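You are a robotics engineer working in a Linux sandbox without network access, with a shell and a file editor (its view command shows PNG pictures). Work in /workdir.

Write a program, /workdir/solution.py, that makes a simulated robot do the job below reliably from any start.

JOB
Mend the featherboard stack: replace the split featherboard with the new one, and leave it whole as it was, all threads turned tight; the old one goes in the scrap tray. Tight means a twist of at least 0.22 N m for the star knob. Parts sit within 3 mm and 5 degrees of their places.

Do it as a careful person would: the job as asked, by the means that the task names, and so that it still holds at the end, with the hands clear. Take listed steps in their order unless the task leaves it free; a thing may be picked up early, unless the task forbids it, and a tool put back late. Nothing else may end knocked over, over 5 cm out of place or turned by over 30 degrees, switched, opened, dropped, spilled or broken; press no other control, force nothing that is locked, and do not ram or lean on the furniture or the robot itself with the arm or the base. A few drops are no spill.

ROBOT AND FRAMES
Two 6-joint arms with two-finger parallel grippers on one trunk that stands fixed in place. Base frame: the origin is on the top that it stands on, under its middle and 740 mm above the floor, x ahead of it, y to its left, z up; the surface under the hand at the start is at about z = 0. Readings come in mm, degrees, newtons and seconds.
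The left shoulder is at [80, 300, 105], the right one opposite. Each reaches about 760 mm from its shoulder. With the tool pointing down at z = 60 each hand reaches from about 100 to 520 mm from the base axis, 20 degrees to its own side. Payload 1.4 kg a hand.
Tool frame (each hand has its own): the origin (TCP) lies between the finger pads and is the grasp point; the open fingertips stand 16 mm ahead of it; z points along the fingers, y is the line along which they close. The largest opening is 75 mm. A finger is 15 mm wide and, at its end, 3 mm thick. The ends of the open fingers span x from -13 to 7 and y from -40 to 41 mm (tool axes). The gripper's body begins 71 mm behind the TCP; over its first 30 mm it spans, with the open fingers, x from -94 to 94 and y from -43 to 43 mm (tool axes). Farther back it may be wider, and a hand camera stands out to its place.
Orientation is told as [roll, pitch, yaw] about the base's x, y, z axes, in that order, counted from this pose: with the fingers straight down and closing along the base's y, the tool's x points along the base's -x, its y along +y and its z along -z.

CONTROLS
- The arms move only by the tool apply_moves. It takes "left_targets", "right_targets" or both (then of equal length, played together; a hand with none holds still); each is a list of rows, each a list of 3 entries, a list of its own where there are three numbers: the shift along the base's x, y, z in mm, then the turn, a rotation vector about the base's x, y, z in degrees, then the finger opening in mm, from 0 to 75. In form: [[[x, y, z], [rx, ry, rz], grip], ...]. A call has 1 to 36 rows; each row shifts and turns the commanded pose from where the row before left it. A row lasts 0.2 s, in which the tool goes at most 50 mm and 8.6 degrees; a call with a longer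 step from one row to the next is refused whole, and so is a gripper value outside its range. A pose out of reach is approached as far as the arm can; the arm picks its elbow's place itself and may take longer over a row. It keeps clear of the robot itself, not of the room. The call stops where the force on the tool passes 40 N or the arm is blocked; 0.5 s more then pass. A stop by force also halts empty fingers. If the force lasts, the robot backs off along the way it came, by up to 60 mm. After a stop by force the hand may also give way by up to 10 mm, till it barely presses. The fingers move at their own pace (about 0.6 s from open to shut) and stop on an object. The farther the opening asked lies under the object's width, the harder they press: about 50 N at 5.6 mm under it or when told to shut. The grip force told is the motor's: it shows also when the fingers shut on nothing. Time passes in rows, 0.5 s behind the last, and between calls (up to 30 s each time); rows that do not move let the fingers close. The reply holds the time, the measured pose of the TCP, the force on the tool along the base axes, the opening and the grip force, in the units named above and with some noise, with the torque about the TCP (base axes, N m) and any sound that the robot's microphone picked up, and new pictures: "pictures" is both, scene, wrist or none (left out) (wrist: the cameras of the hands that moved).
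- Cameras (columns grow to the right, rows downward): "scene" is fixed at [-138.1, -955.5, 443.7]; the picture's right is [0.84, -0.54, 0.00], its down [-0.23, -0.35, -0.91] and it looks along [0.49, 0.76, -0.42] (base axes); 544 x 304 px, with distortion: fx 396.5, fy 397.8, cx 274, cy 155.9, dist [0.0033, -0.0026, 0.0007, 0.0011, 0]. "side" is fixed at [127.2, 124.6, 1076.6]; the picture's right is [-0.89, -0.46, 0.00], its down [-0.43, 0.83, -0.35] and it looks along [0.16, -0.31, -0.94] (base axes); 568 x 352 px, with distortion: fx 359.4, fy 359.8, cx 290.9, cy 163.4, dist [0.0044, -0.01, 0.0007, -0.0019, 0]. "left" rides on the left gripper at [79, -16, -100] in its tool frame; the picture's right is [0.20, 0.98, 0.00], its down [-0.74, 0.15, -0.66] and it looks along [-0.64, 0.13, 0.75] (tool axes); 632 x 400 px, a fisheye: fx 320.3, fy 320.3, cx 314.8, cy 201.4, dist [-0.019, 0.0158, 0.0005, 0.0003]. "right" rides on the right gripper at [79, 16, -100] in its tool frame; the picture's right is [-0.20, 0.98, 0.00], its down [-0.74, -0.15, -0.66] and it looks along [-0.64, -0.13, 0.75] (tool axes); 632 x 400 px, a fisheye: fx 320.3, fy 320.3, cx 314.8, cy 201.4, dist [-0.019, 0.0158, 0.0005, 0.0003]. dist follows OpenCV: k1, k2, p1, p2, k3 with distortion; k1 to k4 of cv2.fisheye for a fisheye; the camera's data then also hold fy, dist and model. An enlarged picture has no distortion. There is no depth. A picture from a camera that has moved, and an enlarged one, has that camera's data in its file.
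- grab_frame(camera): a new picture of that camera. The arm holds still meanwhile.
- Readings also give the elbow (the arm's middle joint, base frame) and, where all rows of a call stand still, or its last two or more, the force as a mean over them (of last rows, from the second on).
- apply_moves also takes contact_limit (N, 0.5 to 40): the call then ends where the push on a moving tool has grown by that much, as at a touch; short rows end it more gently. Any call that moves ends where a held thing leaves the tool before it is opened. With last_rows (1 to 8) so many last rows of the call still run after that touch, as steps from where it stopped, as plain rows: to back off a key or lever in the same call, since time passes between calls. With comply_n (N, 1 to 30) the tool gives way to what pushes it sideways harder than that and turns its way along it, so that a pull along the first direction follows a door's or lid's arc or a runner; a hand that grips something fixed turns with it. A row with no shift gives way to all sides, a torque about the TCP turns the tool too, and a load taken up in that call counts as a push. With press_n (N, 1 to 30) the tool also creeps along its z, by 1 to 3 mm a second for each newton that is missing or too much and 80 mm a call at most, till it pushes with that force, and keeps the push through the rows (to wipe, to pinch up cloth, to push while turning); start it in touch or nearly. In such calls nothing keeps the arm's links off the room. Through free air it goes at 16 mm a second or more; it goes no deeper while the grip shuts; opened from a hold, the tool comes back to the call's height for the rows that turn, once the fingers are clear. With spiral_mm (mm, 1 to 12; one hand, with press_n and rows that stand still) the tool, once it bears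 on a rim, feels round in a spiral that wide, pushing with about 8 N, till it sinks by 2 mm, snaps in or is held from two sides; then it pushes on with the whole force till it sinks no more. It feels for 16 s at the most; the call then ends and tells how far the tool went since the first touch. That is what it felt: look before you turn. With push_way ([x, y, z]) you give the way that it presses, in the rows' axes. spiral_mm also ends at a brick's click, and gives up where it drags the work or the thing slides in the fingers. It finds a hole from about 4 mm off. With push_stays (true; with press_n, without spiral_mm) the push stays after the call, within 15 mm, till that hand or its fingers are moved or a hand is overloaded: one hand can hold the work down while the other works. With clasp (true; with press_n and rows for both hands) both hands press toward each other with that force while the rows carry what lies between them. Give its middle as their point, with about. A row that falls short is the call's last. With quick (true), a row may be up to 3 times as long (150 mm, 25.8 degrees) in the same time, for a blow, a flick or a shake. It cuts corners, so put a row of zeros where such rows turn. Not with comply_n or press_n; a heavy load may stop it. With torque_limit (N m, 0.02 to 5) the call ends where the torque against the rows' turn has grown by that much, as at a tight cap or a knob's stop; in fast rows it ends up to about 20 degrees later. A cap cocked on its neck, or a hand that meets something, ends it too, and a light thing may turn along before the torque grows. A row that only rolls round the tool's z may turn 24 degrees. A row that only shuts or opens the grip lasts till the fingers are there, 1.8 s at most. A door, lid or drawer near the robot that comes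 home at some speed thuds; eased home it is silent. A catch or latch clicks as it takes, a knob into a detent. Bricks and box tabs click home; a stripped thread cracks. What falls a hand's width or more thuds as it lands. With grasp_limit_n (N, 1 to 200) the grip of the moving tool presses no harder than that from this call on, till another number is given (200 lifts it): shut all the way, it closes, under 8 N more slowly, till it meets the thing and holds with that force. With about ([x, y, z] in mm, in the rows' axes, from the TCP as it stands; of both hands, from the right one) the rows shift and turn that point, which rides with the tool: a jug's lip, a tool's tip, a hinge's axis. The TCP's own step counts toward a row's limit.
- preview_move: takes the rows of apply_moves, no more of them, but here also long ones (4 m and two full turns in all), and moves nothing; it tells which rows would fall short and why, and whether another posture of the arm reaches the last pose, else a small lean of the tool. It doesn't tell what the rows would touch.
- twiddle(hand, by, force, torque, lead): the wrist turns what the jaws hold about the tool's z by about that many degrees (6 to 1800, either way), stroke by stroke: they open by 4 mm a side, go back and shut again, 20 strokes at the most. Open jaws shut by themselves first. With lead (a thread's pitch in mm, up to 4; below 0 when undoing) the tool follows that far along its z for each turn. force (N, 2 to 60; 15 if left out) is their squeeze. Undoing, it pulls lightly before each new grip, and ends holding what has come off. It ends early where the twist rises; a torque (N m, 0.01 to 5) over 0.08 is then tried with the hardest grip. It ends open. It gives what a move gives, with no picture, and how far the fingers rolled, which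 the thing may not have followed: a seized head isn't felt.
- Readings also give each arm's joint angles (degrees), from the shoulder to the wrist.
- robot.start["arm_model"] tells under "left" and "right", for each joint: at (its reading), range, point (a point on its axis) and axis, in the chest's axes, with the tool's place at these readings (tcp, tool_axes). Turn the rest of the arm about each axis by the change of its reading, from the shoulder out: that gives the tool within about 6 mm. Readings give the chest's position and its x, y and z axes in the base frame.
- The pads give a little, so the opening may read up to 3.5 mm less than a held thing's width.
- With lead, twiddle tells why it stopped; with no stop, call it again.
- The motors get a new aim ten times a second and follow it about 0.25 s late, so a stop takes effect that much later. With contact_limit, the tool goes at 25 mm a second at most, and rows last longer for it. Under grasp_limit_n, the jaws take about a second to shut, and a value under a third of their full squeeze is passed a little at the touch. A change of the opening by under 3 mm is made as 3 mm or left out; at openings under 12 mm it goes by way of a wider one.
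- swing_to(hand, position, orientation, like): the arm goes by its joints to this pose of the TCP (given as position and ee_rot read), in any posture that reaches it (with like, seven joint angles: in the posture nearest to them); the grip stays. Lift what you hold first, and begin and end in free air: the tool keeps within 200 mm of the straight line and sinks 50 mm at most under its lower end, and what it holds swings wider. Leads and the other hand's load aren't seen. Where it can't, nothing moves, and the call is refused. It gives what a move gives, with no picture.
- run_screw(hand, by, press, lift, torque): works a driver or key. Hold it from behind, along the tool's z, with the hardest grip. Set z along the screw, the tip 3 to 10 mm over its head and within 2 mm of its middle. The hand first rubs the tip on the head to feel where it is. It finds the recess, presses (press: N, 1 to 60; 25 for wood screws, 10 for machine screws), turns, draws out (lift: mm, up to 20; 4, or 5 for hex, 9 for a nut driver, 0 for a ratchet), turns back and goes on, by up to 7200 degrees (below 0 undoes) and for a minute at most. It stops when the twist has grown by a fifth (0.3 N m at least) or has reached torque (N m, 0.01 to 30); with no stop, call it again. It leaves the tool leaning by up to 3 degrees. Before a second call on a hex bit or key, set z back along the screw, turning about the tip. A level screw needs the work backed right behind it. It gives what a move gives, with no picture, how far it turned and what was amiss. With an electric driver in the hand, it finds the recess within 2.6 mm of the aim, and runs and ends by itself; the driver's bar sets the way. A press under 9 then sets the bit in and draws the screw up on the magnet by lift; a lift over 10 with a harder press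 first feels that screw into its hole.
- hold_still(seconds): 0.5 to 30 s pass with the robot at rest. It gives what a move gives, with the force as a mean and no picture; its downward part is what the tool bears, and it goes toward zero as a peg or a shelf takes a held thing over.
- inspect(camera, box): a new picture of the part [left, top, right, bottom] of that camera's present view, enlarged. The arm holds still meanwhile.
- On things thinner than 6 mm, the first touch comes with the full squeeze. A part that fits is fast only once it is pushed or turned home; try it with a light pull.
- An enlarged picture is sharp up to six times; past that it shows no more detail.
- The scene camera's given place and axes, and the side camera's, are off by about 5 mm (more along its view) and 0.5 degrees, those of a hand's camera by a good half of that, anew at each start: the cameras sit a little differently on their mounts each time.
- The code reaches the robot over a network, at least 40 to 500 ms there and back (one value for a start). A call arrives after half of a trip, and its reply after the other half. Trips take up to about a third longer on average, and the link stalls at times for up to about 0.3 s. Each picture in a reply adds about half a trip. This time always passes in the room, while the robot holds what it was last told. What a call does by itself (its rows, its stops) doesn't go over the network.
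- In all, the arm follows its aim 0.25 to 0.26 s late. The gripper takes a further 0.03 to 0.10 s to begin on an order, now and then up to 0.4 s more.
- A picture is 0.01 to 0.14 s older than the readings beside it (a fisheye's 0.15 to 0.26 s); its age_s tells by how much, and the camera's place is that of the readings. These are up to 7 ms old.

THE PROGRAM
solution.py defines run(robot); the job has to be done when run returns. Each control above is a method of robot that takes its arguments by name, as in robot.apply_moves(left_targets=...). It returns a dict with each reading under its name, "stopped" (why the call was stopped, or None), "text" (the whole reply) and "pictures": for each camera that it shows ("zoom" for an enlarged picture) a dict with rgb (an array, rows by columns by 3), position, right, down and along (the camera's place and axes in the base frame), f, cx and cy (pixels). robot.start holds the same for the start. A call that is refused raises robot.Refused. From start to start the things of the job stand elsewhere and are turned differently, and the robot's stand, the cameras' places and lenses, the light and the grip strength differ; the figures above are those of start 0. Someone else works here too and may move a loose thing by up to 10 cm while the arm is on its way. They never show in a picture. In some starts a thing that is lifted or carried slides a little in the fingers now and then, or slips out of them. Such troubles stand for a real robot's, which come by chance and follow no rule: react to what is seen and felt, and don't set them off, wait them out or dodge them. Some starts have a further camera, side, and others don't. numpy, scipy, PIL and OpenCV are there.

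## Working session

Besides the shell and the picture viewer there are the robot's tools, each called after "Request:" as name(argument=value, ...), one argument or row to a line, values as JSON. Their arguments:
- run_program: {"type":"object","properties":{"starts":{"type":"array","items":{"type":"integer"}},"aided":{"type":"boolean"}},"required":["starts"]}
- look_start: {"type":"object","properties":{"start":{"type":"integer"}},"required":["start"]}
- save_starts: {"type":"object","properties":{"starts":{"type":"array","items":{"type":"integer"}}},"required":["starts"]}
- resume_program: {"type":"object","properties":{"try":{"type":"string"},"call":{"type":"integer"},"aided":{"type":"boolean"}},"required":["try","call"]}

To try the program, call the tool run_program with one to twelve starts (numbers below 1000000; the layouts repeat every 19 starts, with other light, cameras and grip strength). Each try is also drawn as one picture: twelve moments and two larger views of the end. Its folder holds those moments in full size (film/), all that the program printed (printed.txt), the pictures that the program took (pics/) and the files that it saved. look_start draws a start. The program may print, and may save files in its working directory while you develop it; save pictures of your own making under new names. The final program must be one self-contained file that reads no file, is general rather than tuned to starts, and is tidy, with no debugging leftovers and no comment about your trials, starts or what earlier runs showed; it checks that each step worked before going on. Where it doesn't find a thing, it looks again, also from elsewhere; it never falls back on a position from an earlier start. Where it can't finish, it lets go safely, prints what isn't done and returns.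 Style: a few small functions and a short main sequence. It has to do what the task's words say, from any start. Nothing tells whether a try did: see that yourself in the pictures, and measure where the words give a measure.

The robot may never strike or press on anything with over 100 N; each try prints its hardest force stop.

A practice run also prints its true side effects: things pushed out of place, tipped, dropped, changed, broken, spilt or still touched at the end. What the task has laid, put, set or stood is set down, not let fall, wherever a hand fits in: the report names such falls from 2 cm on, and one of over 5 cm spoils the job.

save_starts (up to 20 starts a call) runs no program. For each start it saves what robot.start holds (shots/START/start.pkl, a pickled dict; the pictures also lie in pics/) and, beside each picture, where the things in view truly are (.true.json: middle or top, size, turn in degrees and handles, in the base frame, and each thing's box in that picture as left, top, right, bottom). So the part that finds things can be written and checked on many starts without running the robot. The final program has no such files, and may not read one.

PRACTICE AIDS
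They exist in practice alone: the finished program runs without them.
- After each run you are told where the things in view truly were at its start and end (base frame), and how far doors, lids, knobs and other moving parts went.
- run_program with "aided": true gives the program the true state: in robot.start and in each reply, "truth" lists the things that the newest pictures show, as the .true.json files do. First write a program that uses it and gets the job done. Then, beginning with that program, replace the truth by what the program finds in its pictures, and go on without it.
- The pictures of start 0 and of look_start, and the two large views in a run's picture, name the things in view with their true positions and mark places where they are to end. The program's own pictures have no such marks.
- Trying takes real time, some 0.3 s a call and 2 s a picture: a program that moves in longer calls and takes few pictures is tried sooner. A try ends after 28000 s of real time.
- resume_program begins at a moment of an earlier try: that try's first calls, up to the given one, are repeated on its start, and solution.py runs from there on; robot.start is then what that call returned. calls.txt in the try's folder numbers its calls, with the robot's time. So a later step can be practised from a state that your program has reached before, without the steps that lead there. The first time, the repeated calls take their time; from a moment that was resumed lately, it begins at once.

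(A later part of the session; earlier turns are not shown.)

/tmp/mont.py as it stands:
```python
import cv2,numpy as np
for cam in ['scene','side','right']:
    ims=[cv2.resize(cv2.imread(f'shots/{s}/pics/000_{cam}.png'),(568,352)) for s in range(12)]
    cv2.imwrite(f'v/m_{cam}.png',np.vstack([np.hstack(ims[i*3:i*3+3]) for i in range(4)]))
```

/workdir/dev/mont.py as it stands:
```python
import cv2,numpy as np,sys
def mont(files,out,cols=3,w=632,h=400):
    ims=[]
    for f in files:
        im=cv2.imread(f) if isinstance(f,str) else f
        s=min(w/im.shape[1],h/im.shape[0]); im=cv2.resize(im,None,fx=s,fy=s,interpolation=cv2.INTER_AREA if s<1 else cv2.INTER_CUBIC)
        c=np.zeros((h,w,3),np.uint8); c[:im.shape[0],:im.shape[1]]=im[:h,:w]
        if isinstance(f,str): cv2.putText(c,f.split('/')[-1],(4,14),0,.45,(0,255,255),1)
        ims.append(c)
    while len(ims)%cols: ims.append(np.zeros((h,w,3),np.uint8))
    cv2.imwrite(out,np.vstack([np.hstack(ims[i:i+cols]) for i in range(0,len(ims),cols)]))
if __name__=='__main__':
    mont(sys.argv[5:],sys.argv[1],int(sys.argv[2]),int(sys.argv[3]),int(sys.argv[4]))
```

Request:
run_program(
  starts=[0],
  aided=true,
)

```text
start 0: the program ran to its end; ended at 127 s after 31 calls; force stops 0; side effects: feather upper is still touched; picture: runs/004_start0/film.png
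truly, at the start (base frame, mm): new featherboard middle [327.0, -47.0, 7.0], turned -3.0 degrees; spacer block middle [350.0, -250.0, 29.0], turned -90.0 degrees; red featherboard middle [359.0, -250.0, 45.0], turned -90.0 degrees; clamp bar middle [350.0, -250.0, 56.0], turned -90.0 degrees; star knob middle [350.0, -210.0, 73.0], turned -90.0 degrees; star knob middle [350.0, -290.0, 73.0], turned -90.0 degrees; split featherboard middle [359.0, -250.0, 13.0], turned -90.0 degrees; scrap tray top [345.0, -540.0, 4.0], turned -90.0 degrees; scrap tray middle [345.0, -540.0, 16.0], turned -90.0 degrees; leaflet middle [706.0, -225.0, 133.0], turned -88.0 degrees
truly, at the end (base frame, mm): new featherboard middle [327.0, -47.0, 7.0], turned -3.0 degrees; spacer block middle [350.0, -250.0, 29.0], turned -90.0 degrees; red featherboard middle [359.0, -250.0, 45.0], turned -90.0 degrees; clamp bar middle [350.0, -250.0, 56.0], turned -90.0 degrees; star knob middle [350.0, -210.0, 73.0], turned -90.0 degrees; star knob middle [350.0, -290.0, 75.0], turned 24.0 degrees; split featherboard middle [359.0, -250.0, 13.0], turned -90.0 degrees; scrap tray top [345.0, -540.0, 4.0], turned -90.0 degrees; scrap tray middle [345.0, -540.0, 16.0], turned -90.0 degrees; leaflet middle [706.0, -225.0, 133.0], turned -88.0 degrees
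torque asked for
time: 106.2
left_position: [395.2, 297.2, 112.6]
left_ee_rot: [-0.1, 1.9, -0.1]
left_contact_force: [0.7, 0.1, 1.4]
left_mean force: [0.04, 0.13, -0.1]
left_torque: [0.03, 0.01, -0.01]
left_width: 75.1
left_finger_force: 0.0
left_joint angles: [0.4, 25.8, 0.0, 76.0, 80.1, 89.9, 0.3]
left_elbow: [194.9, 299.1, 342.9]
right_position: [347.4, -290.5, 72.6]
right_ee_rot: [1.9, 2.8, -56.0]
right_contact_force: [-0.3, -0.7, 2.1]
right_mean force: [0.0, -0.77, 1.54]
right_torque: [-0.01, -0.04, -0.05]
right_width: 74.7
right_finger_force: 0.1
right_joint angles: [-6.7, 10.5, 0.0, 105.7, 64.2, 86.6, 49.3]
right_elbow: [128.1, -307.9, 364.9]
chest position: [-0.1, -0.1, 105.1]
chest axes: [[1.0, 0.0, 0.0], [0.0, 1.0, 0.0], [0.0, 0.0, 1.0]]
fingers rolled: -449.0
strokes: 5
stopped: the twist at the wrist rose to the torque asked for
 [ -3.5 -42.   72.  -56.3   1.8  -2.8] w 74.7 F [-0.3, -0.7, 2.1] [0.0, -0.77, 1.54] T [-0.01, -0.04, -0.05] g 0.1 t 106.2
[{'name': 'star knob', 'centre': [350.0, -210.0, 73.0], 'size': [39.0, 39.0, 27.0], 'yaw': -90.0, 'tilt': 0, 'foot_top_z': [60.0, 87.0]}, {'name': 'star knob', 'centre': [350.0, -290.0, 75.0], 'size': [39.0, 39.0, 27.0], 'yaw': -24.0, 'tilt': 0, 'foot_top_z': [61.0, 88.0]}]
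  call 30 twiddle STOPPED: the grip shut on nothing
time: 127.0
left_position: [395.2, 297.2, 112.6]
left_ee_rot: [-0.1, 1.9, -0.1]
left_contact_force: [-0.6, 0.0, -0.7]
left_mean force: [0.05, 0.15, -0.03]
left_torque: [0.01, 0.02, 0.0]
left_width: 75.1
left_finger_force: 0.1
left_joint angles: [0.4, 25.8, 0.0, 76.0, 80.1, 89.9, 0.3]
left_elbow: [194.9, 299.1, 342.9]
right_position: [377.0, -277.8, 67.1]
right_ee_rot: [3.3, -2.8, 16.5]
right_contact_force: [0.8, 1.0, 2.2]
right_mean force: [0.4, 0.17, 1.81]
right_torque: [-0.04, 0.02, -0.05]
right_width: 0.0
right_finger_force: 34.8
right_joint angles: [3.7, 18.5, 0.0, 95.8, 63.6, 86.1, -12.8]
right_elbow: [164.1, -293.1, 355.1]
chest position: [-0.1, -0.1, 105.1]
chest axes: [[1.0, 0.0, 0.0], [0.0, 1.0, 0.0], [0.0, 0.0, 1.0]]
fingers rolled: -62.0
strokes: 2
stopped: the grip shut on nothing
 [ 26.8 -30.6  69.2  16.3   0.9   0.3] w 0.0 F [0.8, 1.0, 2.2] [0.4, 0.17, 1.81] T [-0.04, 0.02, -0.05] g 34.8 t 127.0
[{'name': 'star knob', 'centre': [350.0, -210.0, 73.0], 'size': [39.0, 39.0, 27.0], 'yaw': -90.0, 'tilt': 0, 'foot_top_z': [60.0, 87.0]}, {'name': 'star knob', 'centre': [350.0, -290.0, 75.0], 'size': [39.0, 39.0, 27.0], 'yaw': 24.0, 'tilt': 0, 'foot_top_z': [62.0, 88.0]}]
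```

```bash
cd /workdir; R=runs/004_start0; grep -v -E "^(left_|chest|right_(el|jo|con|mea|tor|fin|wid|ee|pos))" $R/printed.txt | cut -c1-260; python3 dev/mont.py v/a.png 4 474 474 $R/fit00[1346789].jpg $R/fit01*.jpg $(ls $R/pics/*zoom.png | tail -8 | sed -n '1p;4,8p')
```

```text
  fit 1 at [-169.9  -60.3  120.8   -0.     0.3    0. ] moved [0. 0. 0. 0. 0. 0.] [fingers 0.97/112 [ 1.5 -2.2  1.1  0.   0.  -0. ]]
  fit 2 at [-169.9  -60.3  120.8   -0.     0.3    0. ] moved [0. 0. 0. 0. 0. 0.] [fingers 0.99/103]
  fit 3 at [-169.9  -60.3  120.8   -0.     0.3    0. ] moved [0. 0. 0. 0. 0. 0.] [fingers 0.99/103]
True [  77.01690039   17.47492564 -100.70975348]
0 586.0
1 586.0
2 586.0
3 586.0
4 586.0
5 586.0
6 586.0
7 586.0
8 586.0
9 586.0
10 586.0
11 586.0
  fit 4 at [ -7.8  -2.9 138.7  -0.3   1.4  -4.2] moved [0.1 0.  0.2 0.  0.  0. ] [station 0.90/449] [split 0.91/11] [spacer 0.73/33] [red 0.94/89] [bar 0.91/57] [k0 0.48/66] [k1 0.69/61]
  fit 5 at [ -8.   -3.2 138.7  -0.3   1.5  -4.2] moved [-0.1 -0.3  0.  -0.   0.1 -0. ] [station 0.86/441] [split 1.00/56] [spacer 0.91/45] [red 0.91/89] [bar 0.90/58] [k0 0.34/64] [k1 0.59/61]
  fit 6 at [ -2.4 -21.6 122.6 -44.3   0.3  -0.7] moved [-0.7  0.3 -0.3 -0.1  0.2  0.3] [station 0.88/292] [split 0.50/6] [red 0.80/56] [bar 1.00/42] [k0 0.44/63] [k1 0.40/52]
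  fit 7 at [  1.7 -20.4 124.6  44.1  -0.1   0.7] moved [-0.4 -0.3 -0.1  0.   0.1 -0.3] [station 0.91/456] [split 1.00/36] [spacer 0.29/41] [red 0.96/99] [bar 0.98/43] [k0 0.41/73] [k1 0.63/30]
  fit 8 at [ -1.3 -18.9 125.1  90.   -0.1  -0.1] moved [-0.2  0.4  0.1  0.1  0.   0. ] [station 0.89/353] [split 0.46/13] [red 0.81/99] [bar 0.91/45] [k0 0.47/62] [k1 0.66/64]
[ 0.89  0.45 -0.4   2.82  3.93  1.09  9.49  3.78  1.13] [0.44 0.66 0.91 0.78 0.06 0.44 2.84 2.26 3.47]
  fit 9 at [ -0.4 -39.8 115.7  90.2  -0.    0.1] moved [-0.4  0.1 -0.3  0.1  0.1 -0. ] [station 0.92/352] [split 1.00/16] [red 0.76/95] [bar 0.92/52] [k0 0.35/68] [k1 0.63/63]
  fit 10 at [ -0.1 -39.4  91.1  90.1  -0.2   0.1] moved [ 0.6  0.  -0.1  0.1 -0.1  0.1] [station 0.85/289] [split 0.94/16] [red 0.81/112] [bar 0.88/51] [k0 0.32/65] [k1 0.84/44]
 [ -0.1 -39.4  91.1  90.1  -0.2   0.1] w 55.1 F [-0.6, 0.2, -0.1] None T [0.02, 0.01, -0.02] g 0.1 t 35.5
 [ -0.1 -39.3  91.2  90.2  -0.1   0.1] w 37.4 F [-0.3, -0.4, -0.2] [-0.26, -0.26, 0.0] T [0.05, -0.15, 0.0] g 50.0 t 38.0
  fit 11 at [ -0.2 -39.4  91.1  90.2  -0.1   0.1] moved [-0.  -0.1 -0.1  0.   0.  -0. ] [station 0.85/323] [split 1.00/16] [red 0.69/58] [bar 0.82/51] [k0 0.30/50] [k1 0.82/39]
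  call 28 twiddle STOPPED: the twist at the wrist rose to the torque asked for
time: 106.2
fingers rolled: -449.0
strokes: 5
stopped: the twist at the wrist rose to the torque asked for
 [ -3.5 -42.   72.  -56.3   1.8  -2.8] w 74.7 F [-0.3, -0.7, 2.1] [0.0, -0.77, 1.54] T [-0.01, -0.04, -0.05] g 0.1 t 106.2
[{'name': 'star knob', 'centre': [350.0, -210.0, 73.0], 'size': [39.0, 39.0, 27.0], 'yaw': -90.0, 'tilt': 0, 'foot_top_z': [60.0, 87.0]}, {'name': 'star knob', 'centre': [350.0, -290.0, 75.0], 'size': [39.0, 39.0, 27.0], 'yaw': -24.0, 'tilt': 0, 'foot_top_z': 
  call 30 twiddle STOPPED: the grip shut on nothing
time: 127.0
fingers rolled: -62.0
strokes: 2
stopped: the grip shut on nothing
 [ 26.8 -30.6  69.2  16.3   0.9   0.3] w 0.0 F [0.8, 1.0, 2.2] [0.4, 0.17, 1.81] T [-0.04, 0.02, -0.05] g 34.8 t 127.0
[{'name': 'star knob', 'centre': [350.0, -210.0, 73.0], 'size': [39.0, 39.0, 27.0], 'yaw': -90.0, 'tilt': 0, 'foot_top_z': [60.0, 87.0]}, {'name': 'star knob', 'centre': [350.0, -290.0, 75.0], 'size': [39.0, 39.0, 27.0], 'yaw': 24.0, 'tilt': 0, 'foot_top_z': [
```

View /workdir/v/a.png

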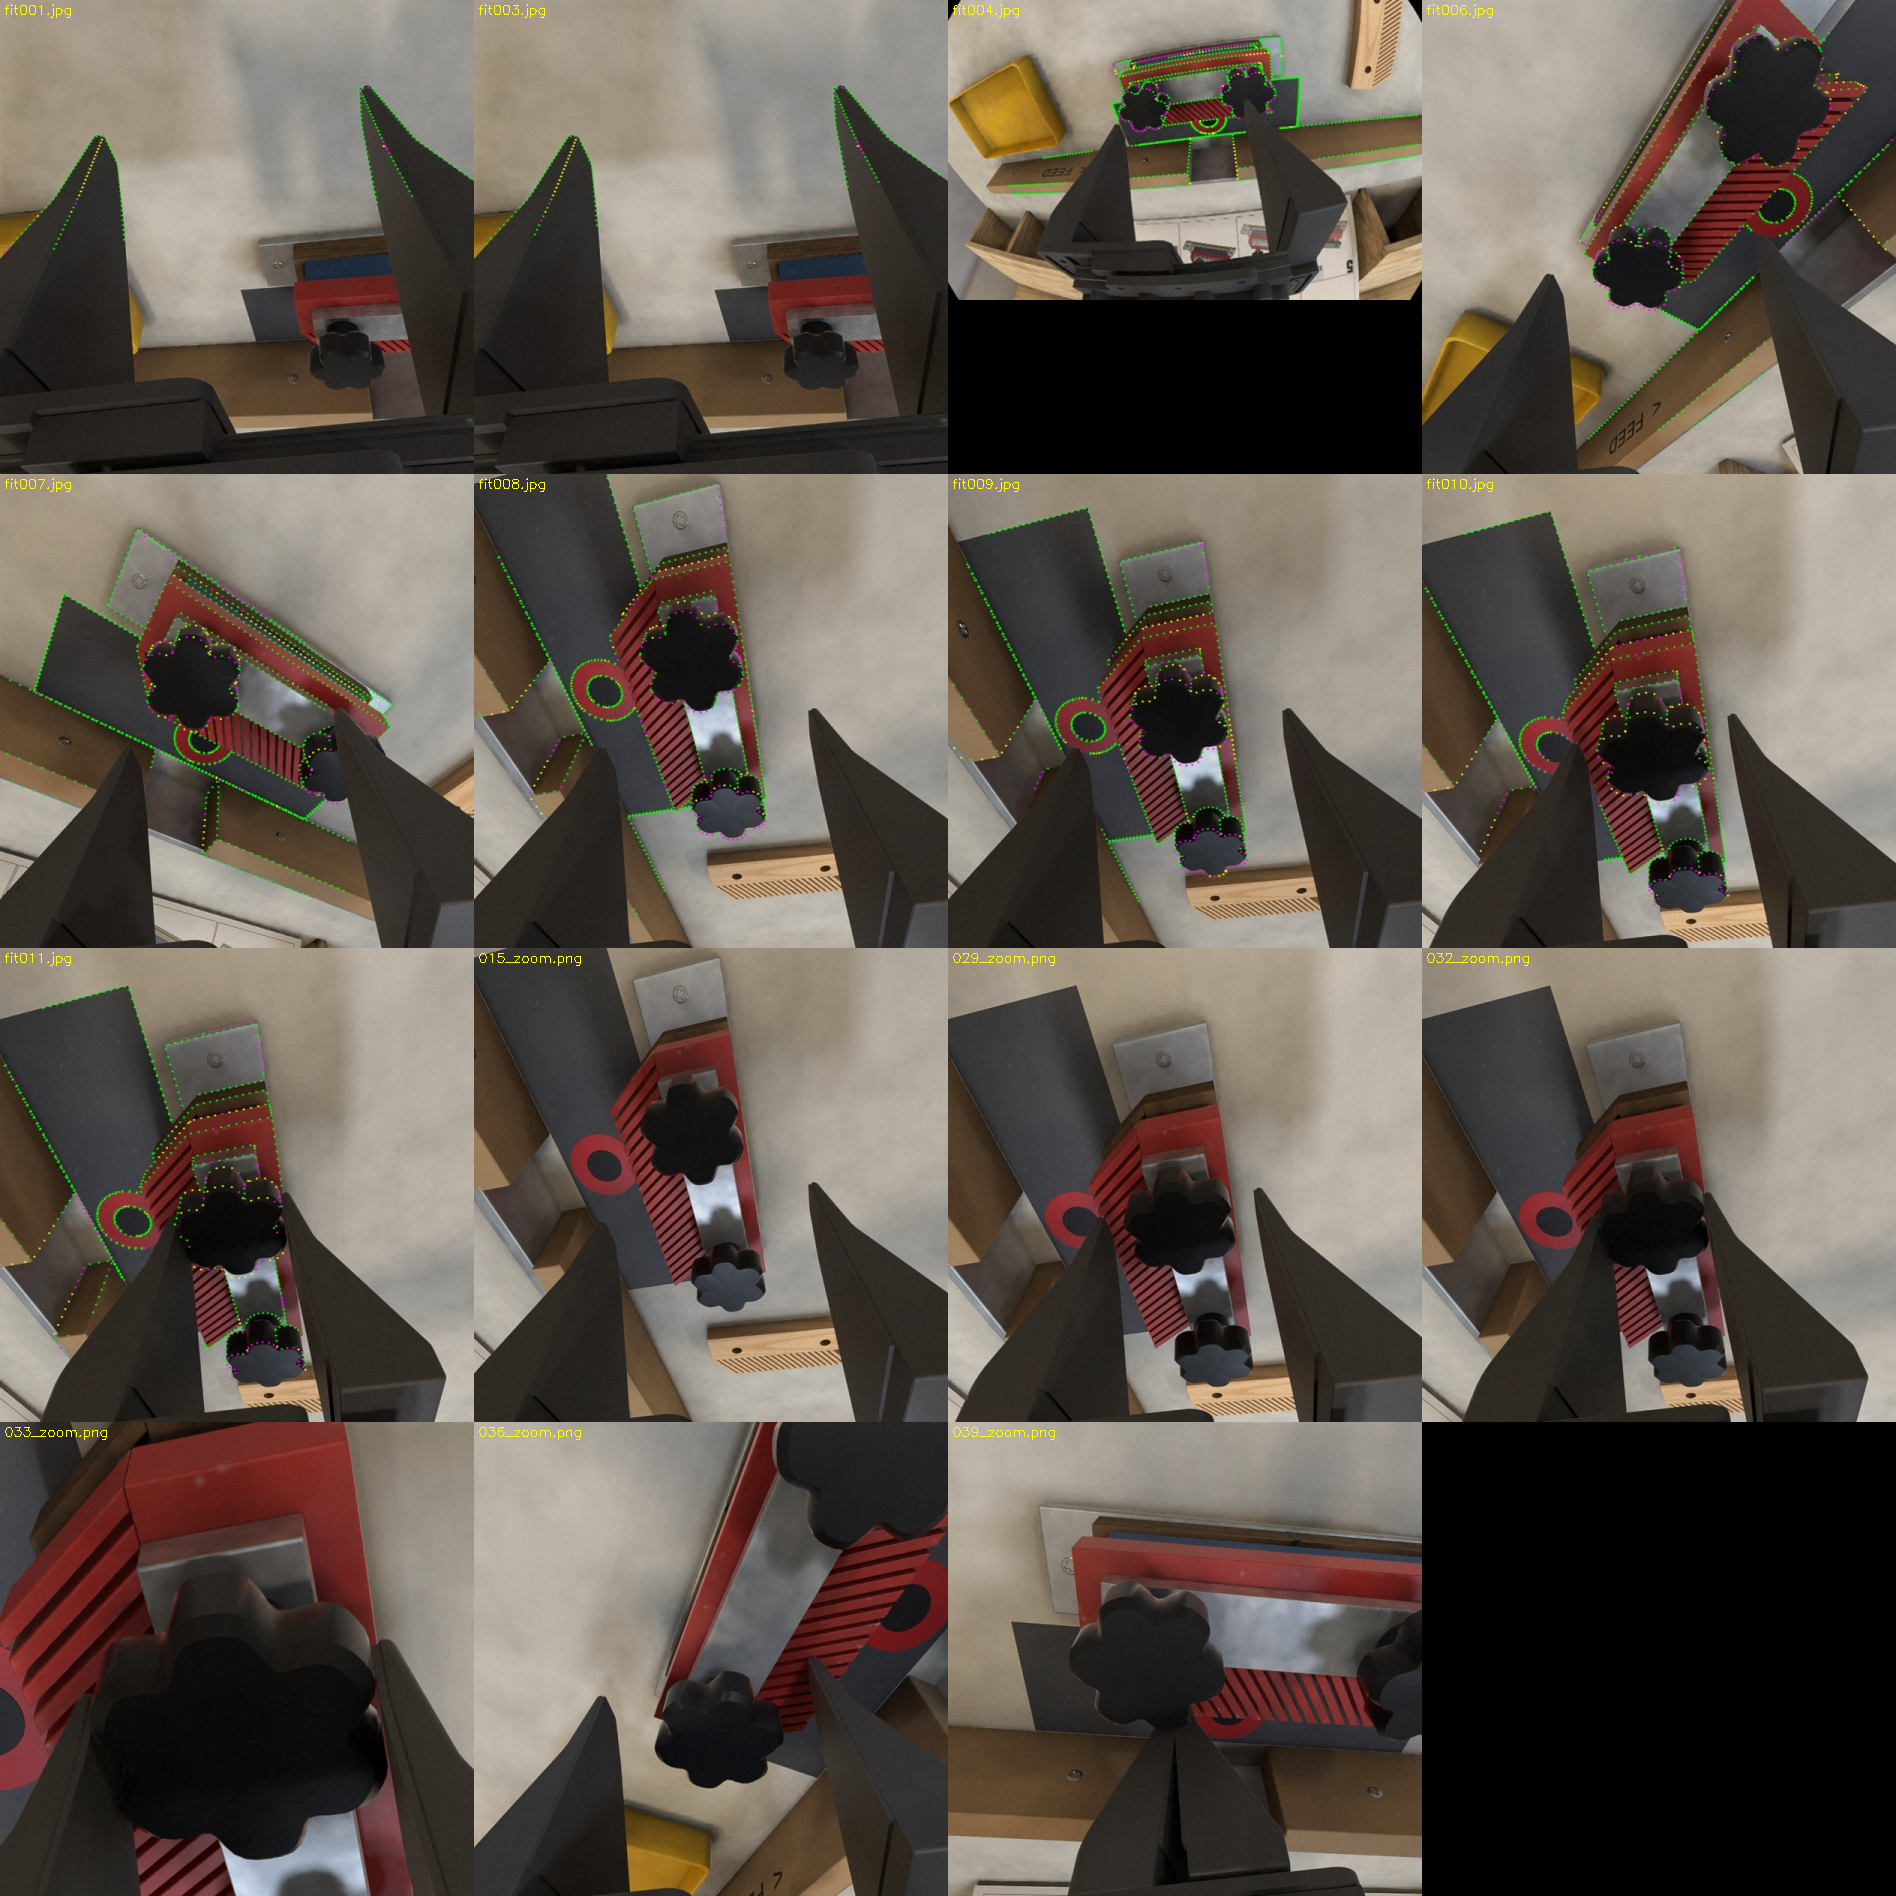

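```bash
cd /workdir; ls; ls src dev runs; cat mk.sh; wc -l src/*; cat src/a_core.py
```

```text
__pycache__
dev
mk.sh
pics
runs
shots
solution.py
src
start0
v
dev:
ba.pkl
ba.py
core.py
fing0.py
fing1.py
fing2.py
fkchk.py
geo.py
kerr.py
kin.py
mont.py
ov0.py
rect0.py
t1.py

runs:
002_start0
003_start0
003_start6
003_start8
004_start0

src:
a_core.py
x1.py
z_dbg.py
#!/bin/bash
cd /workdir/src; cat "$@" > ../solution.py; python3 -m py_compile ../solution.py
  521 src/a_core.py
   45 src/x1.py
   52 src/z_dbg.py
  618 total
"""Mend the featherboard stack: swap the split featherboard for the new one.

All planning is in the station's frame: the origin is on the table midway between the two studs,
x points to the fence, y along it, z up.  The arms' readings are off by degrees, so each hand
camera matches the edges of a model of the station and its parts, and a Kalman filter turns
these matches into joint offsets.
"""
import cv2
import numpy as np
from scipy.linalg import block_diag
from scipy.ndimage import maximum_filter1d
from scipy.spatial import ConvexHull
from scipy.spatial.transform import Rotation


class Trouble(Exception):
    """A step that could not be finished."""


# ---------------------------------------------------------------- poses (mm, degrees)

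DOWN = np.diag([-1.0, 1.0, -1.0])
inv = np.linalg.inv
norm = np.linalg.norm


def unit(v):
    return v / (norm(v, axis=-1, keepdims=True) + 1e-12)


def turn(vector):
    return cv2.Rodrigues(np.radians(np.asarray(vector, float)))[0]


def pose(position=(0, 0, 0), yaw=0.0, axes=None):
    T = np.eye(4)
    T[:3, :3] = turn([0, 0, yaw]) if axes is None else axes
    T[:3, 3] = position
    return T


def hand_pose(position, yaw=0.0, pitch=0.0, roll=0.0):
    return pose(position, axes=turn([0, 0, yaw]) @ turn([0, pitch, 0]) @ turn([roll, 0, 0]) @ DOWN)


def hand_angles(T):
    """Yaw, pitch and roll of a hand."""
    return Rotation.from_matrix(T[:3, :3] @ DOWN).as_euler('xyz', degrees=True)[::-1]


def carry(T, points):
    return np.asarray(points, float) @ T[:3, :3].T + T[:3, 3]


def nudge(step, about=(0, 0, 0)):
    """The motion that shifts by step[:3] and turns by step[3:] about a point."""
    R = turn(step[3:])
    return pose(about - R @ about + step[:3], axes=R)


def gap(A, B):
    """Shift and turn that lead from pose B to pose A."""
    return np.r_[A[:3, 3] - B[:3, 3], Rotation.from_matrix(A[:3, :3] @ B[:3, :3].T).as_rotvec(degrees=True)]


def raised(T, by):
    return pose((0, 0, by)) @ T


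def at_height(T, z):
    return raised(T, z - T[2, 3])


def yaw_of(T):
    return np.degrees(np.arctan2(T[1, 0], T[0, 0]))


def tilt_of(T):
    return np.degrees(np.arccos(np.clip(T[2, 2], -1, 1)))


def wrap(angle, period=360):
    return (angle + period / 2) % period - period / 2


# ---------------------------------------------------------------- shapes

COLOURS = dict(table=(185, 180, 170), insert=(62, 62, 68), red=(160, 42, 40), black=(28, 28, 30),
               blue=(35, 65, 105), wood=(205, 160, 105), old=(75, 52, 32), metal=(140, 140, 142),
               yellow=(190, 140, 20), fence=(130, 92, 55), finger=(45, 45, 45), hole=(30, 20, 16))
DARK = ('black', 'hole', 'finger', 'red', 'old', 'blue', 'insert')


class Solid:
    """A convex body: its face planes, and points with directions along its edges."""

    def __init__(self, corners, colour, step=3.0):
        self.corners = corners = np.asarray(corners, float)
        self.colour = colour
        hull = ConvexHull(corners)
        self.planes = np.unique(hull.equations.round(5) + 0.0, axis=0)
        points, ways = [], []
        for i, face in enumerate(hull.simplices):
            for k, j in enumerate(hull.neighbors[i]):
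                a, b = corners[np.delete(face, k)]
                if j > i and hull.equations[i, :3] @ hull.equations[j, :3] < 0.9999 and norm(b - a) > 0.5:
                    n = max(1, round(norm(b - a) / step))
                    points += [a + (b - a) * (t + 0.5) / n for t in range(n)]
                    ways += [unit(b - a)] * n
        self.points, self.ways = np.array(points), np.array(ways)


def prism(outline, z0, z1, colour, step=3.0):
    return Solid([(x, y, z) for x, y in outline for z in (z0, z1)], colour, step)


def block(x0, x1, y0, y1, z0, z1, colour, step=3.0):
    return prism([(x0, y0), (x1, y0), (x1, y1), (x0, y1)], z0, z1, colour, step)


def disc(x, y, radius, z0, z1, colour, sides=16):
    a = np.arange(sides) * 2 * np.pi / sides
    radius /= np.cos(np.pi / sides)
    return prism(np.c_[x + radius * np.cos(a), y + radius * np.sin(a)], z0, z1, colour)


STUDS = (-40, 40)
STUD_TOP = 74.0
HOLE = 5.2


def holes(top):
    return [disc(0, y, HOLE, top - 1, top + 0.05, 'hole') for y in STUDS]


def board_shape(colour):
    comb = [(12, -65), (38, -46.8), (38, 65.3), (12, 46)]
    return [block(-20, 12, -65, 65, 0, 14, colour), prism(comb, 0, 14, colour)] + holes(14)


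def knob_shape():
    half = [(19.7, 2.5), (17.8, 5.3), (13, 7.0)]
    lobes = np.array([(sx * x, sy * y, 0) for x, y in half for sx in (-1, 1) for sy in (-1, 1)])
    star = [prism(carry(pose(yaw=a), lobes)[:, :2], 13.7, 26.5, 'black') for a in (30, 90, 150)]
    return star + [disc(0, 0, 9.2, 0, 14, 'black', 12)]


def station_shape():
    fence = [block(95.6, 115, 26.3 * s, 330 * s, 0, 61, 'fence', 6) for s in (-1, 1)]
    studs = [disc(0, y, 4, 5, STUD_TOP, 'metal', 12) for y in STUDS]
    return [block(28.9, 95.7, -110.1, 110.1, -1, 0.1, 'insert'), disc(71, 0, 21, -1, 0.2, 'red', 32),
            disc(71, 0, 10.9, -1, 0.3, 'black', 20), block(-20, 20, -87.5, 87.5, 0, 6, 'metal')] + fence + studs


def finger_shape(opening, margin=0.0):
    """Both fingers in the tool's frame, from their cross-sections: z, far x, inner y, outer y."""
    cuts = [(16 + margin, -5, -0.35, 2.65), (-9.8, -27.2, 0.25, 7.1), (-52.9, -67.2, 3.4, 25.2)]
    if margin:
        cuts.append((-66, -67.2, 3.4, 25.2))
    rings = [[(x, y + opening / 2, z) for x in (far - margin, 6.7 + margin) for y in (inner - margin, outer + margin)]
             for z, far, inner, outer in cuts]
    return [Solid(np.array(a + b) * (1, side, 1), 'finger', 1.5) for side in (-1, 1) for a, b in zip(rings, rings[1:])]


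def hand_shape(opening):
    return finger_shape(opening, 1.5) + [block(-80, 12, -95, 95, -100, -59, 'finger', 100)]


FIXED = np.zeros(6)
SEATED = np.array([1, 1, 0.3, 0.2, 0.2, 1])
LYING = np.array([4, 4, 0, 0, 0, 4])
HELD = np.array([1, 2, 1.5, 2, 0.7, 0.7])


class Thing:
    """A shape at a pose: in the station's frame, or in the tool's while an arm holds it.

    slack tells how far it may be from that pose, as shifts and turns in its own axes."""

    def __init__(self, name, solids, T=None, slack=FIXED, holder=None):
        self.name, self.solids, self.T, self.slack, self.holder = name, solids, T, slack, holder
        corners = np.vstack([s.corners for s in solids])
        self.low, self.high = corners.min(0), corners.max(0)
        self.middle = (self.low + self.high) / 2
        self.match, self.edges = 0.0, 0

    def place(self):
        return self.holder.pose() @ self.T if self.holder else self.T


# ---------------------------------------------------------------- matching shapes to pictures

class View:
    """A picture with its lens."""

    def __init__(self, picture):
        self.image = picture['rgb'].astype(np.float32)
        self.f, self.centre = picture['f'], np.array([picture['cx'], picture['cy']])
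        self.fisheye = picture['dist'] if picture.get('model') == 'fisheye' else None

    def project(self, P):
        if self.fisheye is None:
            return P[:, :2] / np.maximum(P[:, 2:], 1e-3) * self.f + self.centre
        r = np.hypot(P[:, 0], P[:, 1]) + 1e-9
        angle = np.arctan2(r, P[:, 2])
        bent = angle * np.polyval([*self.fisheye[::-1], 1], angle ** 2)
        return P[:, :2] * (bent / r)[:, None] * self.f + self.centre

    def shows(self, P):
        size = np.array(self.image.shape[1::-1])
        pixel = self.project(P)
        return (P[:, 2] > 15) & (pixel > 4).all(1) & (pixel < size - 5).all(1) & (norm(pixel - size / 2, axis=1) < 0.56 * size[0])

    def sample(self, pixels):
        pixels = pixels.astype(np.float32)
        return cv2.remap(self.image, pixels[..., 0], pixels[..., 1], cv2.INTER_LINEAR, borderMode=cv2.BORDER_REPLICATE)


def cast(scene, rays):
    """For rays from the camera: the distance to the first solid hit, its index (or -1) and the face's normal."""
    depth, hit, normal = np.full(len(rays), np.inf), np.full(len(rays), -1), np.zeros((len(rays), 3))
    for i, (solid, T) in enumerate(scene):
        normals = solid.planes[:, :3] @ T[:3, :3].T
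        slope = rays @ normals.T + 1e-12
        reach = (normals @ T[:3, 3] - solid.planes[:, 3]) / slope
        entries = np.where(slope < 0, reach, -np.inf)
        entry = entries.max(1)
        first = (entry < np.where(slope > 0, reach, np.inf).min(1)) & (entry > 0) & (entry < depth)
        depth[first], hit[first], normal[first] = entry[first], i, normals[entries[first].argmax(1)]
    return depth, hit, normal


class Edges:
    """The edge points of things that a camera should see, with the contrast expected across each."""

    def __init__(self, view, camera, things, screens=()):
        bodies = [(thing, inv(camera) @ thing.place()) for thing in [*things, *screens]]
        scene = [(solid, T) for thing, T in bodies for solid in thing.solids]
        owners = np.array([k for k, thing in enumerate(things) for _ in thing.solids])
        drawn = scene[:len(owners)]
        P = np.vstack([carry(T, solid.points) for solid, T in drawn])
        way = np.vstack([solid.ways @ T[:3, :3].T for solid, T in drawn])
        own = np.concatenate([np.full(len(solid.points), i) for i, (solid, _) in enumerate(drawn)])
        keep = view.shows(P) & (np.abs((unit(P) * way).sum(1)) < 0.95)
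        P, way, own = P[keep], way[keep], own[keep]

        aside = unit(np.cross(P, way))
        rays = np.r_[unit(P) - aside * 1.6 / view.f, unit(P) + aside * 1.6 / view.f]
        depth, hit, normal = (a.reshape(2, len(P), *a.shape[1:]) for a in cast(scene, rays))
        beyond = depth - norm(P, axis=1)
        names = np.array([solid.colour for solid, _ in scene] + ['table'])[hit]
        crease = names[0] == names[1]
        keep = (((hit == own) & (np.abs(beyond) < 4)).any(0) & ~((hit != own) & (beyond < -2.5)).any(0)
                & ~(crease & ((normal[0] * normal[1]).sum(1) > 0.75)))
        shade = np.where(hit < 0, 1, 0.68 + 0.32 * np.clip(normal @ camera[2, :3], 0, 1))
        colour = np.array([COLOURS[s.colour] for s, _ in scene] + [COLOURS['table']])[hit] * shade[..., None]
        shiny = (names == 'metal').any(0) & ~np.isin(names, DARK).any(0)

        self.view, self.P, self.owner, self.crease = view, P[keep], owners[own[keep]], crease[keep]
        self.contrast = ((colour[1] - colour[0]) / (colour.sum(0) + 30))[keep]
        self.unsigned = (crease | shiny)[keep]
        self.pixel = view.project(self.P)
        self.along = unit(view.project(self.P + 0.1 * way[keep]) - self.pixel)
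        self.across = self.along[:, ::-1] * (-1, 1)
        self.across *= np.sign(self.shift(aside[keep]))[:, None]

    def shift(self, motion):
        """Pixels across the edge by which each point moves for a small motion of it."""
        return ((self.view.project(self.P + 0.05 * motion) - self.pixel) * self.across).sum(1) * 20

    def slopes(self, frame, about):
        """Pixels per mm of shift and per degree of turn, along the axes of a frame (camera's coordinates)."""
        axes = frame[:3, :3].T
        arm = self.P - about
        return np.array([self.shift(a) for a in axes] + [self.shift(np.radians(np.cross(a, arm))) for a in axes]).T

    def profiles(self, reach):
        """How well the picture shows the expected edge at each offset, and the bare size of the step there."""
        pixels = self.pixel[:, None] + np.arange(-reach - 2, reach + 3)[:, None] * self.across[:, None]
        line = sum(self.view.sample(pixels + k * self.along[:, None]) for k in range(-2, 3)) / 5
        before, after = (line[:, :-4] + line[:, 1:-3]) / 2, (line[:, 3:-1] + line[:, 4:]) / 2
        contrast = (after - before) / (after + before + 30)
        agree = np.clip(((unit(contrast) * unit(self.contrast)[:, None]).sum(2) - 0.2) / 0.6, 0, 1)
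        size = norm(contrast, axis=2) * np.where(self.unsigned[:, None], 1, agree)
        usual = np.where(self.unsigned, 0.08, 0.04 + 0.25 * norm(self.contrast, axis=1))[:, None]
        return size ** 2 / (size ** 2 + usual ** 2), norm(after - before, axis=2)

    def offsets(self, reach):
        """The offset of the likeliest edge in the picture from each point, and its quality."""
        quality, step = self.profiles(reach + 1)
        offset = np.arange(-reach, reach + 1)
        quality = quality[:, 1:-1] * (step[:, 1:-1] >= step[:, :-2]) * (step[:, 1:-1] > step[:, 2:])
        i, j = np.arange(len(step)), (quality * np.exp(-(offset / reach) ** 2)).argmax(1)
        a, b, c = step[i, j], step[i, j + 1], step[i, j + 2]
        return offset[j] + np.clip(0.5 * (a - c) / (a - 2 * b + c - 1e-6), -0.5, 0.5), quality[i, j]


RANDOM = np.random.default_rng(0)


def swarm(quality, start, slopes):
    """The step, in standard deviations, that lays the most points on edges; start and slopes are in pixels."""
    reach = quality.shape[1] // 2
    quality = quality - quality.mean(1, keepdims=True)
    rows, best = np.arange(len(quality)), np.zeros((1, slopes.shape[1]))
    for blur, spread in ((7, 1.2), (5, 0.4), (3, 0.15), (1, 0.06)):
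        wide = maximum_filter1d(quality, blur, axis=1)
        wide[:, [0, -1]] = 0
        steps = best[RANDOM.integers(len(best), size=1500)] + RANDOM.normal(size=(1500, best.shape[1])) * spread
        steps = np.r_[best, steps]
        columns = np.clip(np.rint(start + steps @ slopes.T).astype(int) + reach, 0, 2 * reach)
        best = steps[np.argsort((steps ** 2).sum(1) - wide[rows, columns].sum(1))[:25]]
    return best[0]


def fit(arm, view, things, screens):
    """Correct the arm's offsets and the poses of the things so that their edges lie on the picture's."""
    spread = block_diag(np.linalg.cholesky(arm.doubt), *[np.diag(t.slack) for t in things])
    first = len(arm.error)
    columns = [slice(first + 6 * k, first + 6 * k + 6) for k in range(len(things))]
    total = np.zeros(len(spread))

    def linearise():
        camera = arm.camera()
        edges = Edges(view, camera, things, screens)
        slopes = np.zeros((len(edges.P), len(total)))
        standing = np.array([t.holder is None for t in things])[edges.owner]
        slopes[standing, :first] = -(edges.slopes(inv(camera), np.zeros(3)) @ arm.motions(camera[:3, 3]))[standing]
        for k, thing in enumerate(things):
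            mine = edges.owner == k
            if thing.slack.any() and mine.any():
                frame = inv(camera) @ thing.place()
                slopes[mine, columns[k]] = edges.slopes(frame, carry(frame, thing.middle))[mine]
        return edges, slopes @ spread

    def advance(step):
        total[:] += step
        step = spread @ step
        arm.error += step[:first]
        for thing, part in zip(things, columns):
            thing.T = thing.T @ nudge(step[part], thing.middle)

    edges, slopes = linearise()
    if len(edges.P) < 10:
        for thing in things:
            thing.match, thing.edges = 0.0, 0
        return
    quality = edges.profiles(45)[0] * np.where(edges.crease, 0.3, 1)[:, None]
    firm = np.array([t.holder is None and t.slack.max() <= 1 for t in things])[edges.owner]
    step = np.zeros(len(total))
    for mine, part in [(firm, slice(0, first))] + [(edges.owner == k, part) for k, part in enumerate(columns)]:
        if mine.sum() > 15 and slopes[mine, part].any():
            step[part] = swarm(quality[mine], slopes[mine] @ step, slopes[mine, part])
    advance(step)

    for reach in (7, 4, 3):
        edges, slopes = linearise()
        if len(edges.P) == 0:
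            break
        offset, quality = edges.offsets(reach)
        step = np.zeros(len(total))
        for _ in range(6):
            miss = offset - slopes @ step
            weight = 0.4 * quality * np.where(edges.crease, 0.3, 1) / (1 + (4 * miss / reach) ** 2) ** 2
            information = slopes.T @ (slopes * weight[:, None]) + np.eye(len(total))
            step = np.linalg.solve(information, slopes.T @ (weight * offset) - total)
        advance(step)
        arm.doubt = (spread @ inv(information) @ spread.T)[:first, :first]
        good = (quality > 0.35) & (np.abs(miss) < 1.6)
        for k, thing in enumerate(things):
            mine = (edges.owner == k) & ~edges.crease
            thing.edges, thing.match = mine.sum(), good[mine].sum() / max(mine.sum(), 1)


# ---------------------------------------------------------------- the arms

JOINTS = [0, 1, 3, 4, 5, 6]
CLOSE_UP = [160, 0, 470, 310]
OPEN = 75.0


class Arm:
    """One arm with its hand camera, moved in the station's frame with its learnt errors taken out."""

    def __init__(self, robot, side):
        self.robot, self.side, self.grip = robot, side, OPEN
        self.take(robot.start)
        model = robot.start['arm_model'][side]
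        self.chest = pose(robot.start['chest position'], axes=np.array(robot.start['chest axes']).T)
        self.axes, self.pivots = unit(np.array(model['axis'])[JOINTS]), np.array(model['point'])[JOINTS]
        self.zero, self.limits = np.array(model['at'])[JOINTS], np.array(model['range'])[JOINTS]
        self.tool = pose(model['tcp'], axes=Rotation.from_matrix(np.array(model['tool_axes']).T).as_matrix())
        lens = robot.start['pictures'][side]
        axes = Rotation.from_matrix(np.array([lens['right'], lens['down'], lens['along']]).T).as_matrix()
        self.mount = inv(self.read) @ pose(lens['position'], axes=axes)
        self.base = np.eye(4)
        self.error = np.zeros(9)  # six joint offsets, then a shift of the whole arm
        self.doubt = np.diag([2, 0.7, 0.7, 3, 3, 3, 12, 12, 2]) ** 2.0
        self.last_look = self.joints

    def take(self, reply):
        roll, pitch, yaw = reply[self.side + '_ee_rot']
        self.read = hand_pose(reply[self.side + '_position'], yaw, pitch, roll)
        self.joints = np.array(reply[self.side + '_joint angles'])[JOINTS]
        self.width = reply[self.side + '_width']
        self.reply = reply
        return reply

    def chain(self, joints, T):
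        """The tool's pose for these joint angles with the chest at T, and the joints' axes and pivots."""
        axes, pivots = [], []
        for axis, pivot, angle in zip(self.axes, self.pivots, joints - self.zero):
            axes.append(T[:3, :3] @ axis)
            pivots.append(carry(T, pivot))
            T = T @ nudge(np.r_[0, 0, 0, axis * angle], pivot)
        return T @ self.tool, np.array(axes), np.array(pivots)

    def true_chain(self, joints):
        return self.chain(joints + self.error[:6], pose(self.error[6:]) @ self.base @ self.chest)

    def pose(self):
        return self.true_chain(self.joints)[0] @ inv(self.chain(self.joints, self.chest)[0]) @ self.read

    def camera(self):
        return self.pose() @ self.mount

    def motions(self, point, joints=None):
        """How a point on the hand shifts and turns with each of the arm's errors."""
        _, axes, pivots = self.true_chain(self.joints if joints is None else joints)
        return np.c_[np.c_[np.radians(np.cross(axes, point - pivots)), axes].T, np.eye(6, 3)]

    def solve(self, target, joints):
        """The joint readings, near the given ones, at which the tool is truly at the target."""
        for _ in range(30):
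            now = self.true_chain(joints)[0]
            miss = gap(target, now)
            if np.abs(miss).max() < 0.02:
                break
            step = np.linalg.lstsq(self.motions(now[:3, 3], joints)[:, :6], miss, rcond=1e-4)[0]
            joints = joints + step * min(1, 25 / np.abs(step).max())
        return joints

    def room(self, target):
        """Degrees that the tightest joint has to spare at the target; below zero it is out of reach."""
        out = target[:2, 3] - self.true_chain(self.joints)[2][0, :2]
        bearing = np.degrees(np.arctan2(out[1], out[0]))
        sign = self.axes[0, 2]
        guess = np.array([sign * (bearing - yaw_of(self.base)), 15, 95, 70, 90, sign * wrap(bearing - hand_angles(target)[0])])
        joints = self.solve(target, guess)
        if np.abs(gap(target, self.true_chain(joints)[0])).max() > 0.1:
            return -90.0
        return min((joints - self.limits[:, 0]).min(), (self.limits[:, 1] - joints).min())

    def rows(self, targets, speed, spin):
        """Rows that lead the tool straight through the targets at so many mm and degrees a row."""
        start, joints, read, rows = self.pose(), self.joints, self.read, []
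        ahead = yaw_of(self.base) + self.axes[0, 2] * joints[0]
        a = np.r_[start[:3, 3], hand_angles(start)]
        a[3] = ahead + wrap(a[3] - ahead)
        for target in targets:
            b = np.r_[target[:3, 3], hand_angles(target)]
            out = target[:2, 3] - self.true_chain(self.joints)[2][0, :2]
            ahead = np.degrees(np.arctan2(out[1], out[0]))
            b[3] = ahead + wrap(b[3] - ahead)
            count = int(max(norm((b - a)[:3]) / speed, np.abs((b - a)[3:]).sum() / spin)) + 1
            for c in np.linspace(a, b, count + 1)[1:]:
                joints = self.solve(hand_pose(c[:3], *c[3:]), joints)
                step, read = gap(following := self.chain(joints, self.chest)[0], read), following
                parts = int(max(norm(step[:3]) / 49, norm(step[3:]) / 8.5)) + 1
                rows += [[list(step[:3] / parts), list(step[3:] / parts), self.grip]] * parts
            a = b
        return rows

    def play(self, rows, **options):
        """Run rows; tell whether they ran to their end."""
        for k in range(0, len(rows), 36):
            reply = self.robot.apply_moves(**{self.side + '_targets': rows[k:k + 36]}, **options)
            if self.take(reply)['stopped']:
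                return False
        return True

    def still(self, count=1):
        return [[[0, 0, 0], [0, 0, 0], self.grip]] * count

    def go(self, *targets, speed=25, spin=8, **options):
        return self.play(self.rows(targets, speed, spin) + self.still(), **options)

    def settle(self, target, within=0.5, tries=4):
        """Go to the target and work off what friction and sag leave over."""
        for _ in range(tries):
            miss = gap(target, self.pose())
            if norm(miss[:3]) < within and norm(miss[3:]) < within:
                break
            if not self.go(target, speed=12):
                return False
        return True

    def set_grip(self, opening, **options):
        self.grip = float(opening)
        return self.play(self.still(3), **options)

    def picture(self, box=CLOSE_UP):
        """An enlarged part of the hand camera's view, or without a box all of it."""
        drift = np.minimum(0.06 + 0.02 * np.abs(self.joints - self.last_look), 0.3)
        self.doubt = self.doubt + np.diag(np.r_[drift, 0.2, 0.2, 0.2] ** 2)
        self.last_look = self.joints
        if box is None:
            return View(self.robot.grab_frame(camera=self.side)['pictures'][self.side])
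        return View(self.robot.inspect(camera=self.side, box=box)['pictures']['zoom'])

    def hand(self):
        return Thing('hand', hand_shape(self.width), np.eye(4), holder=self)

    def find_mount(self):
        """Learn where the camera sits on the hand from the outline of the fingers."""
        view = self.picture([180, 90, 450, 360])
        for slack in (3, 3, 1):
            fingers = Thing('fingers', finger_shape(self.width), np.eye(4), np.r_[slack, slack, slack, 0.1, 0.1, 0.1], self)
            fit(self, view, [fingers], [Thing('rail', hand_shape(0)[-1:] + [block(-80, 30, -95, 95, -100, -50, 'finger', 100)], np.eye(4), holder=self)])
            self.mount = inv(fingers.T) @ self.mount
        return fingers.match > 0.6
```

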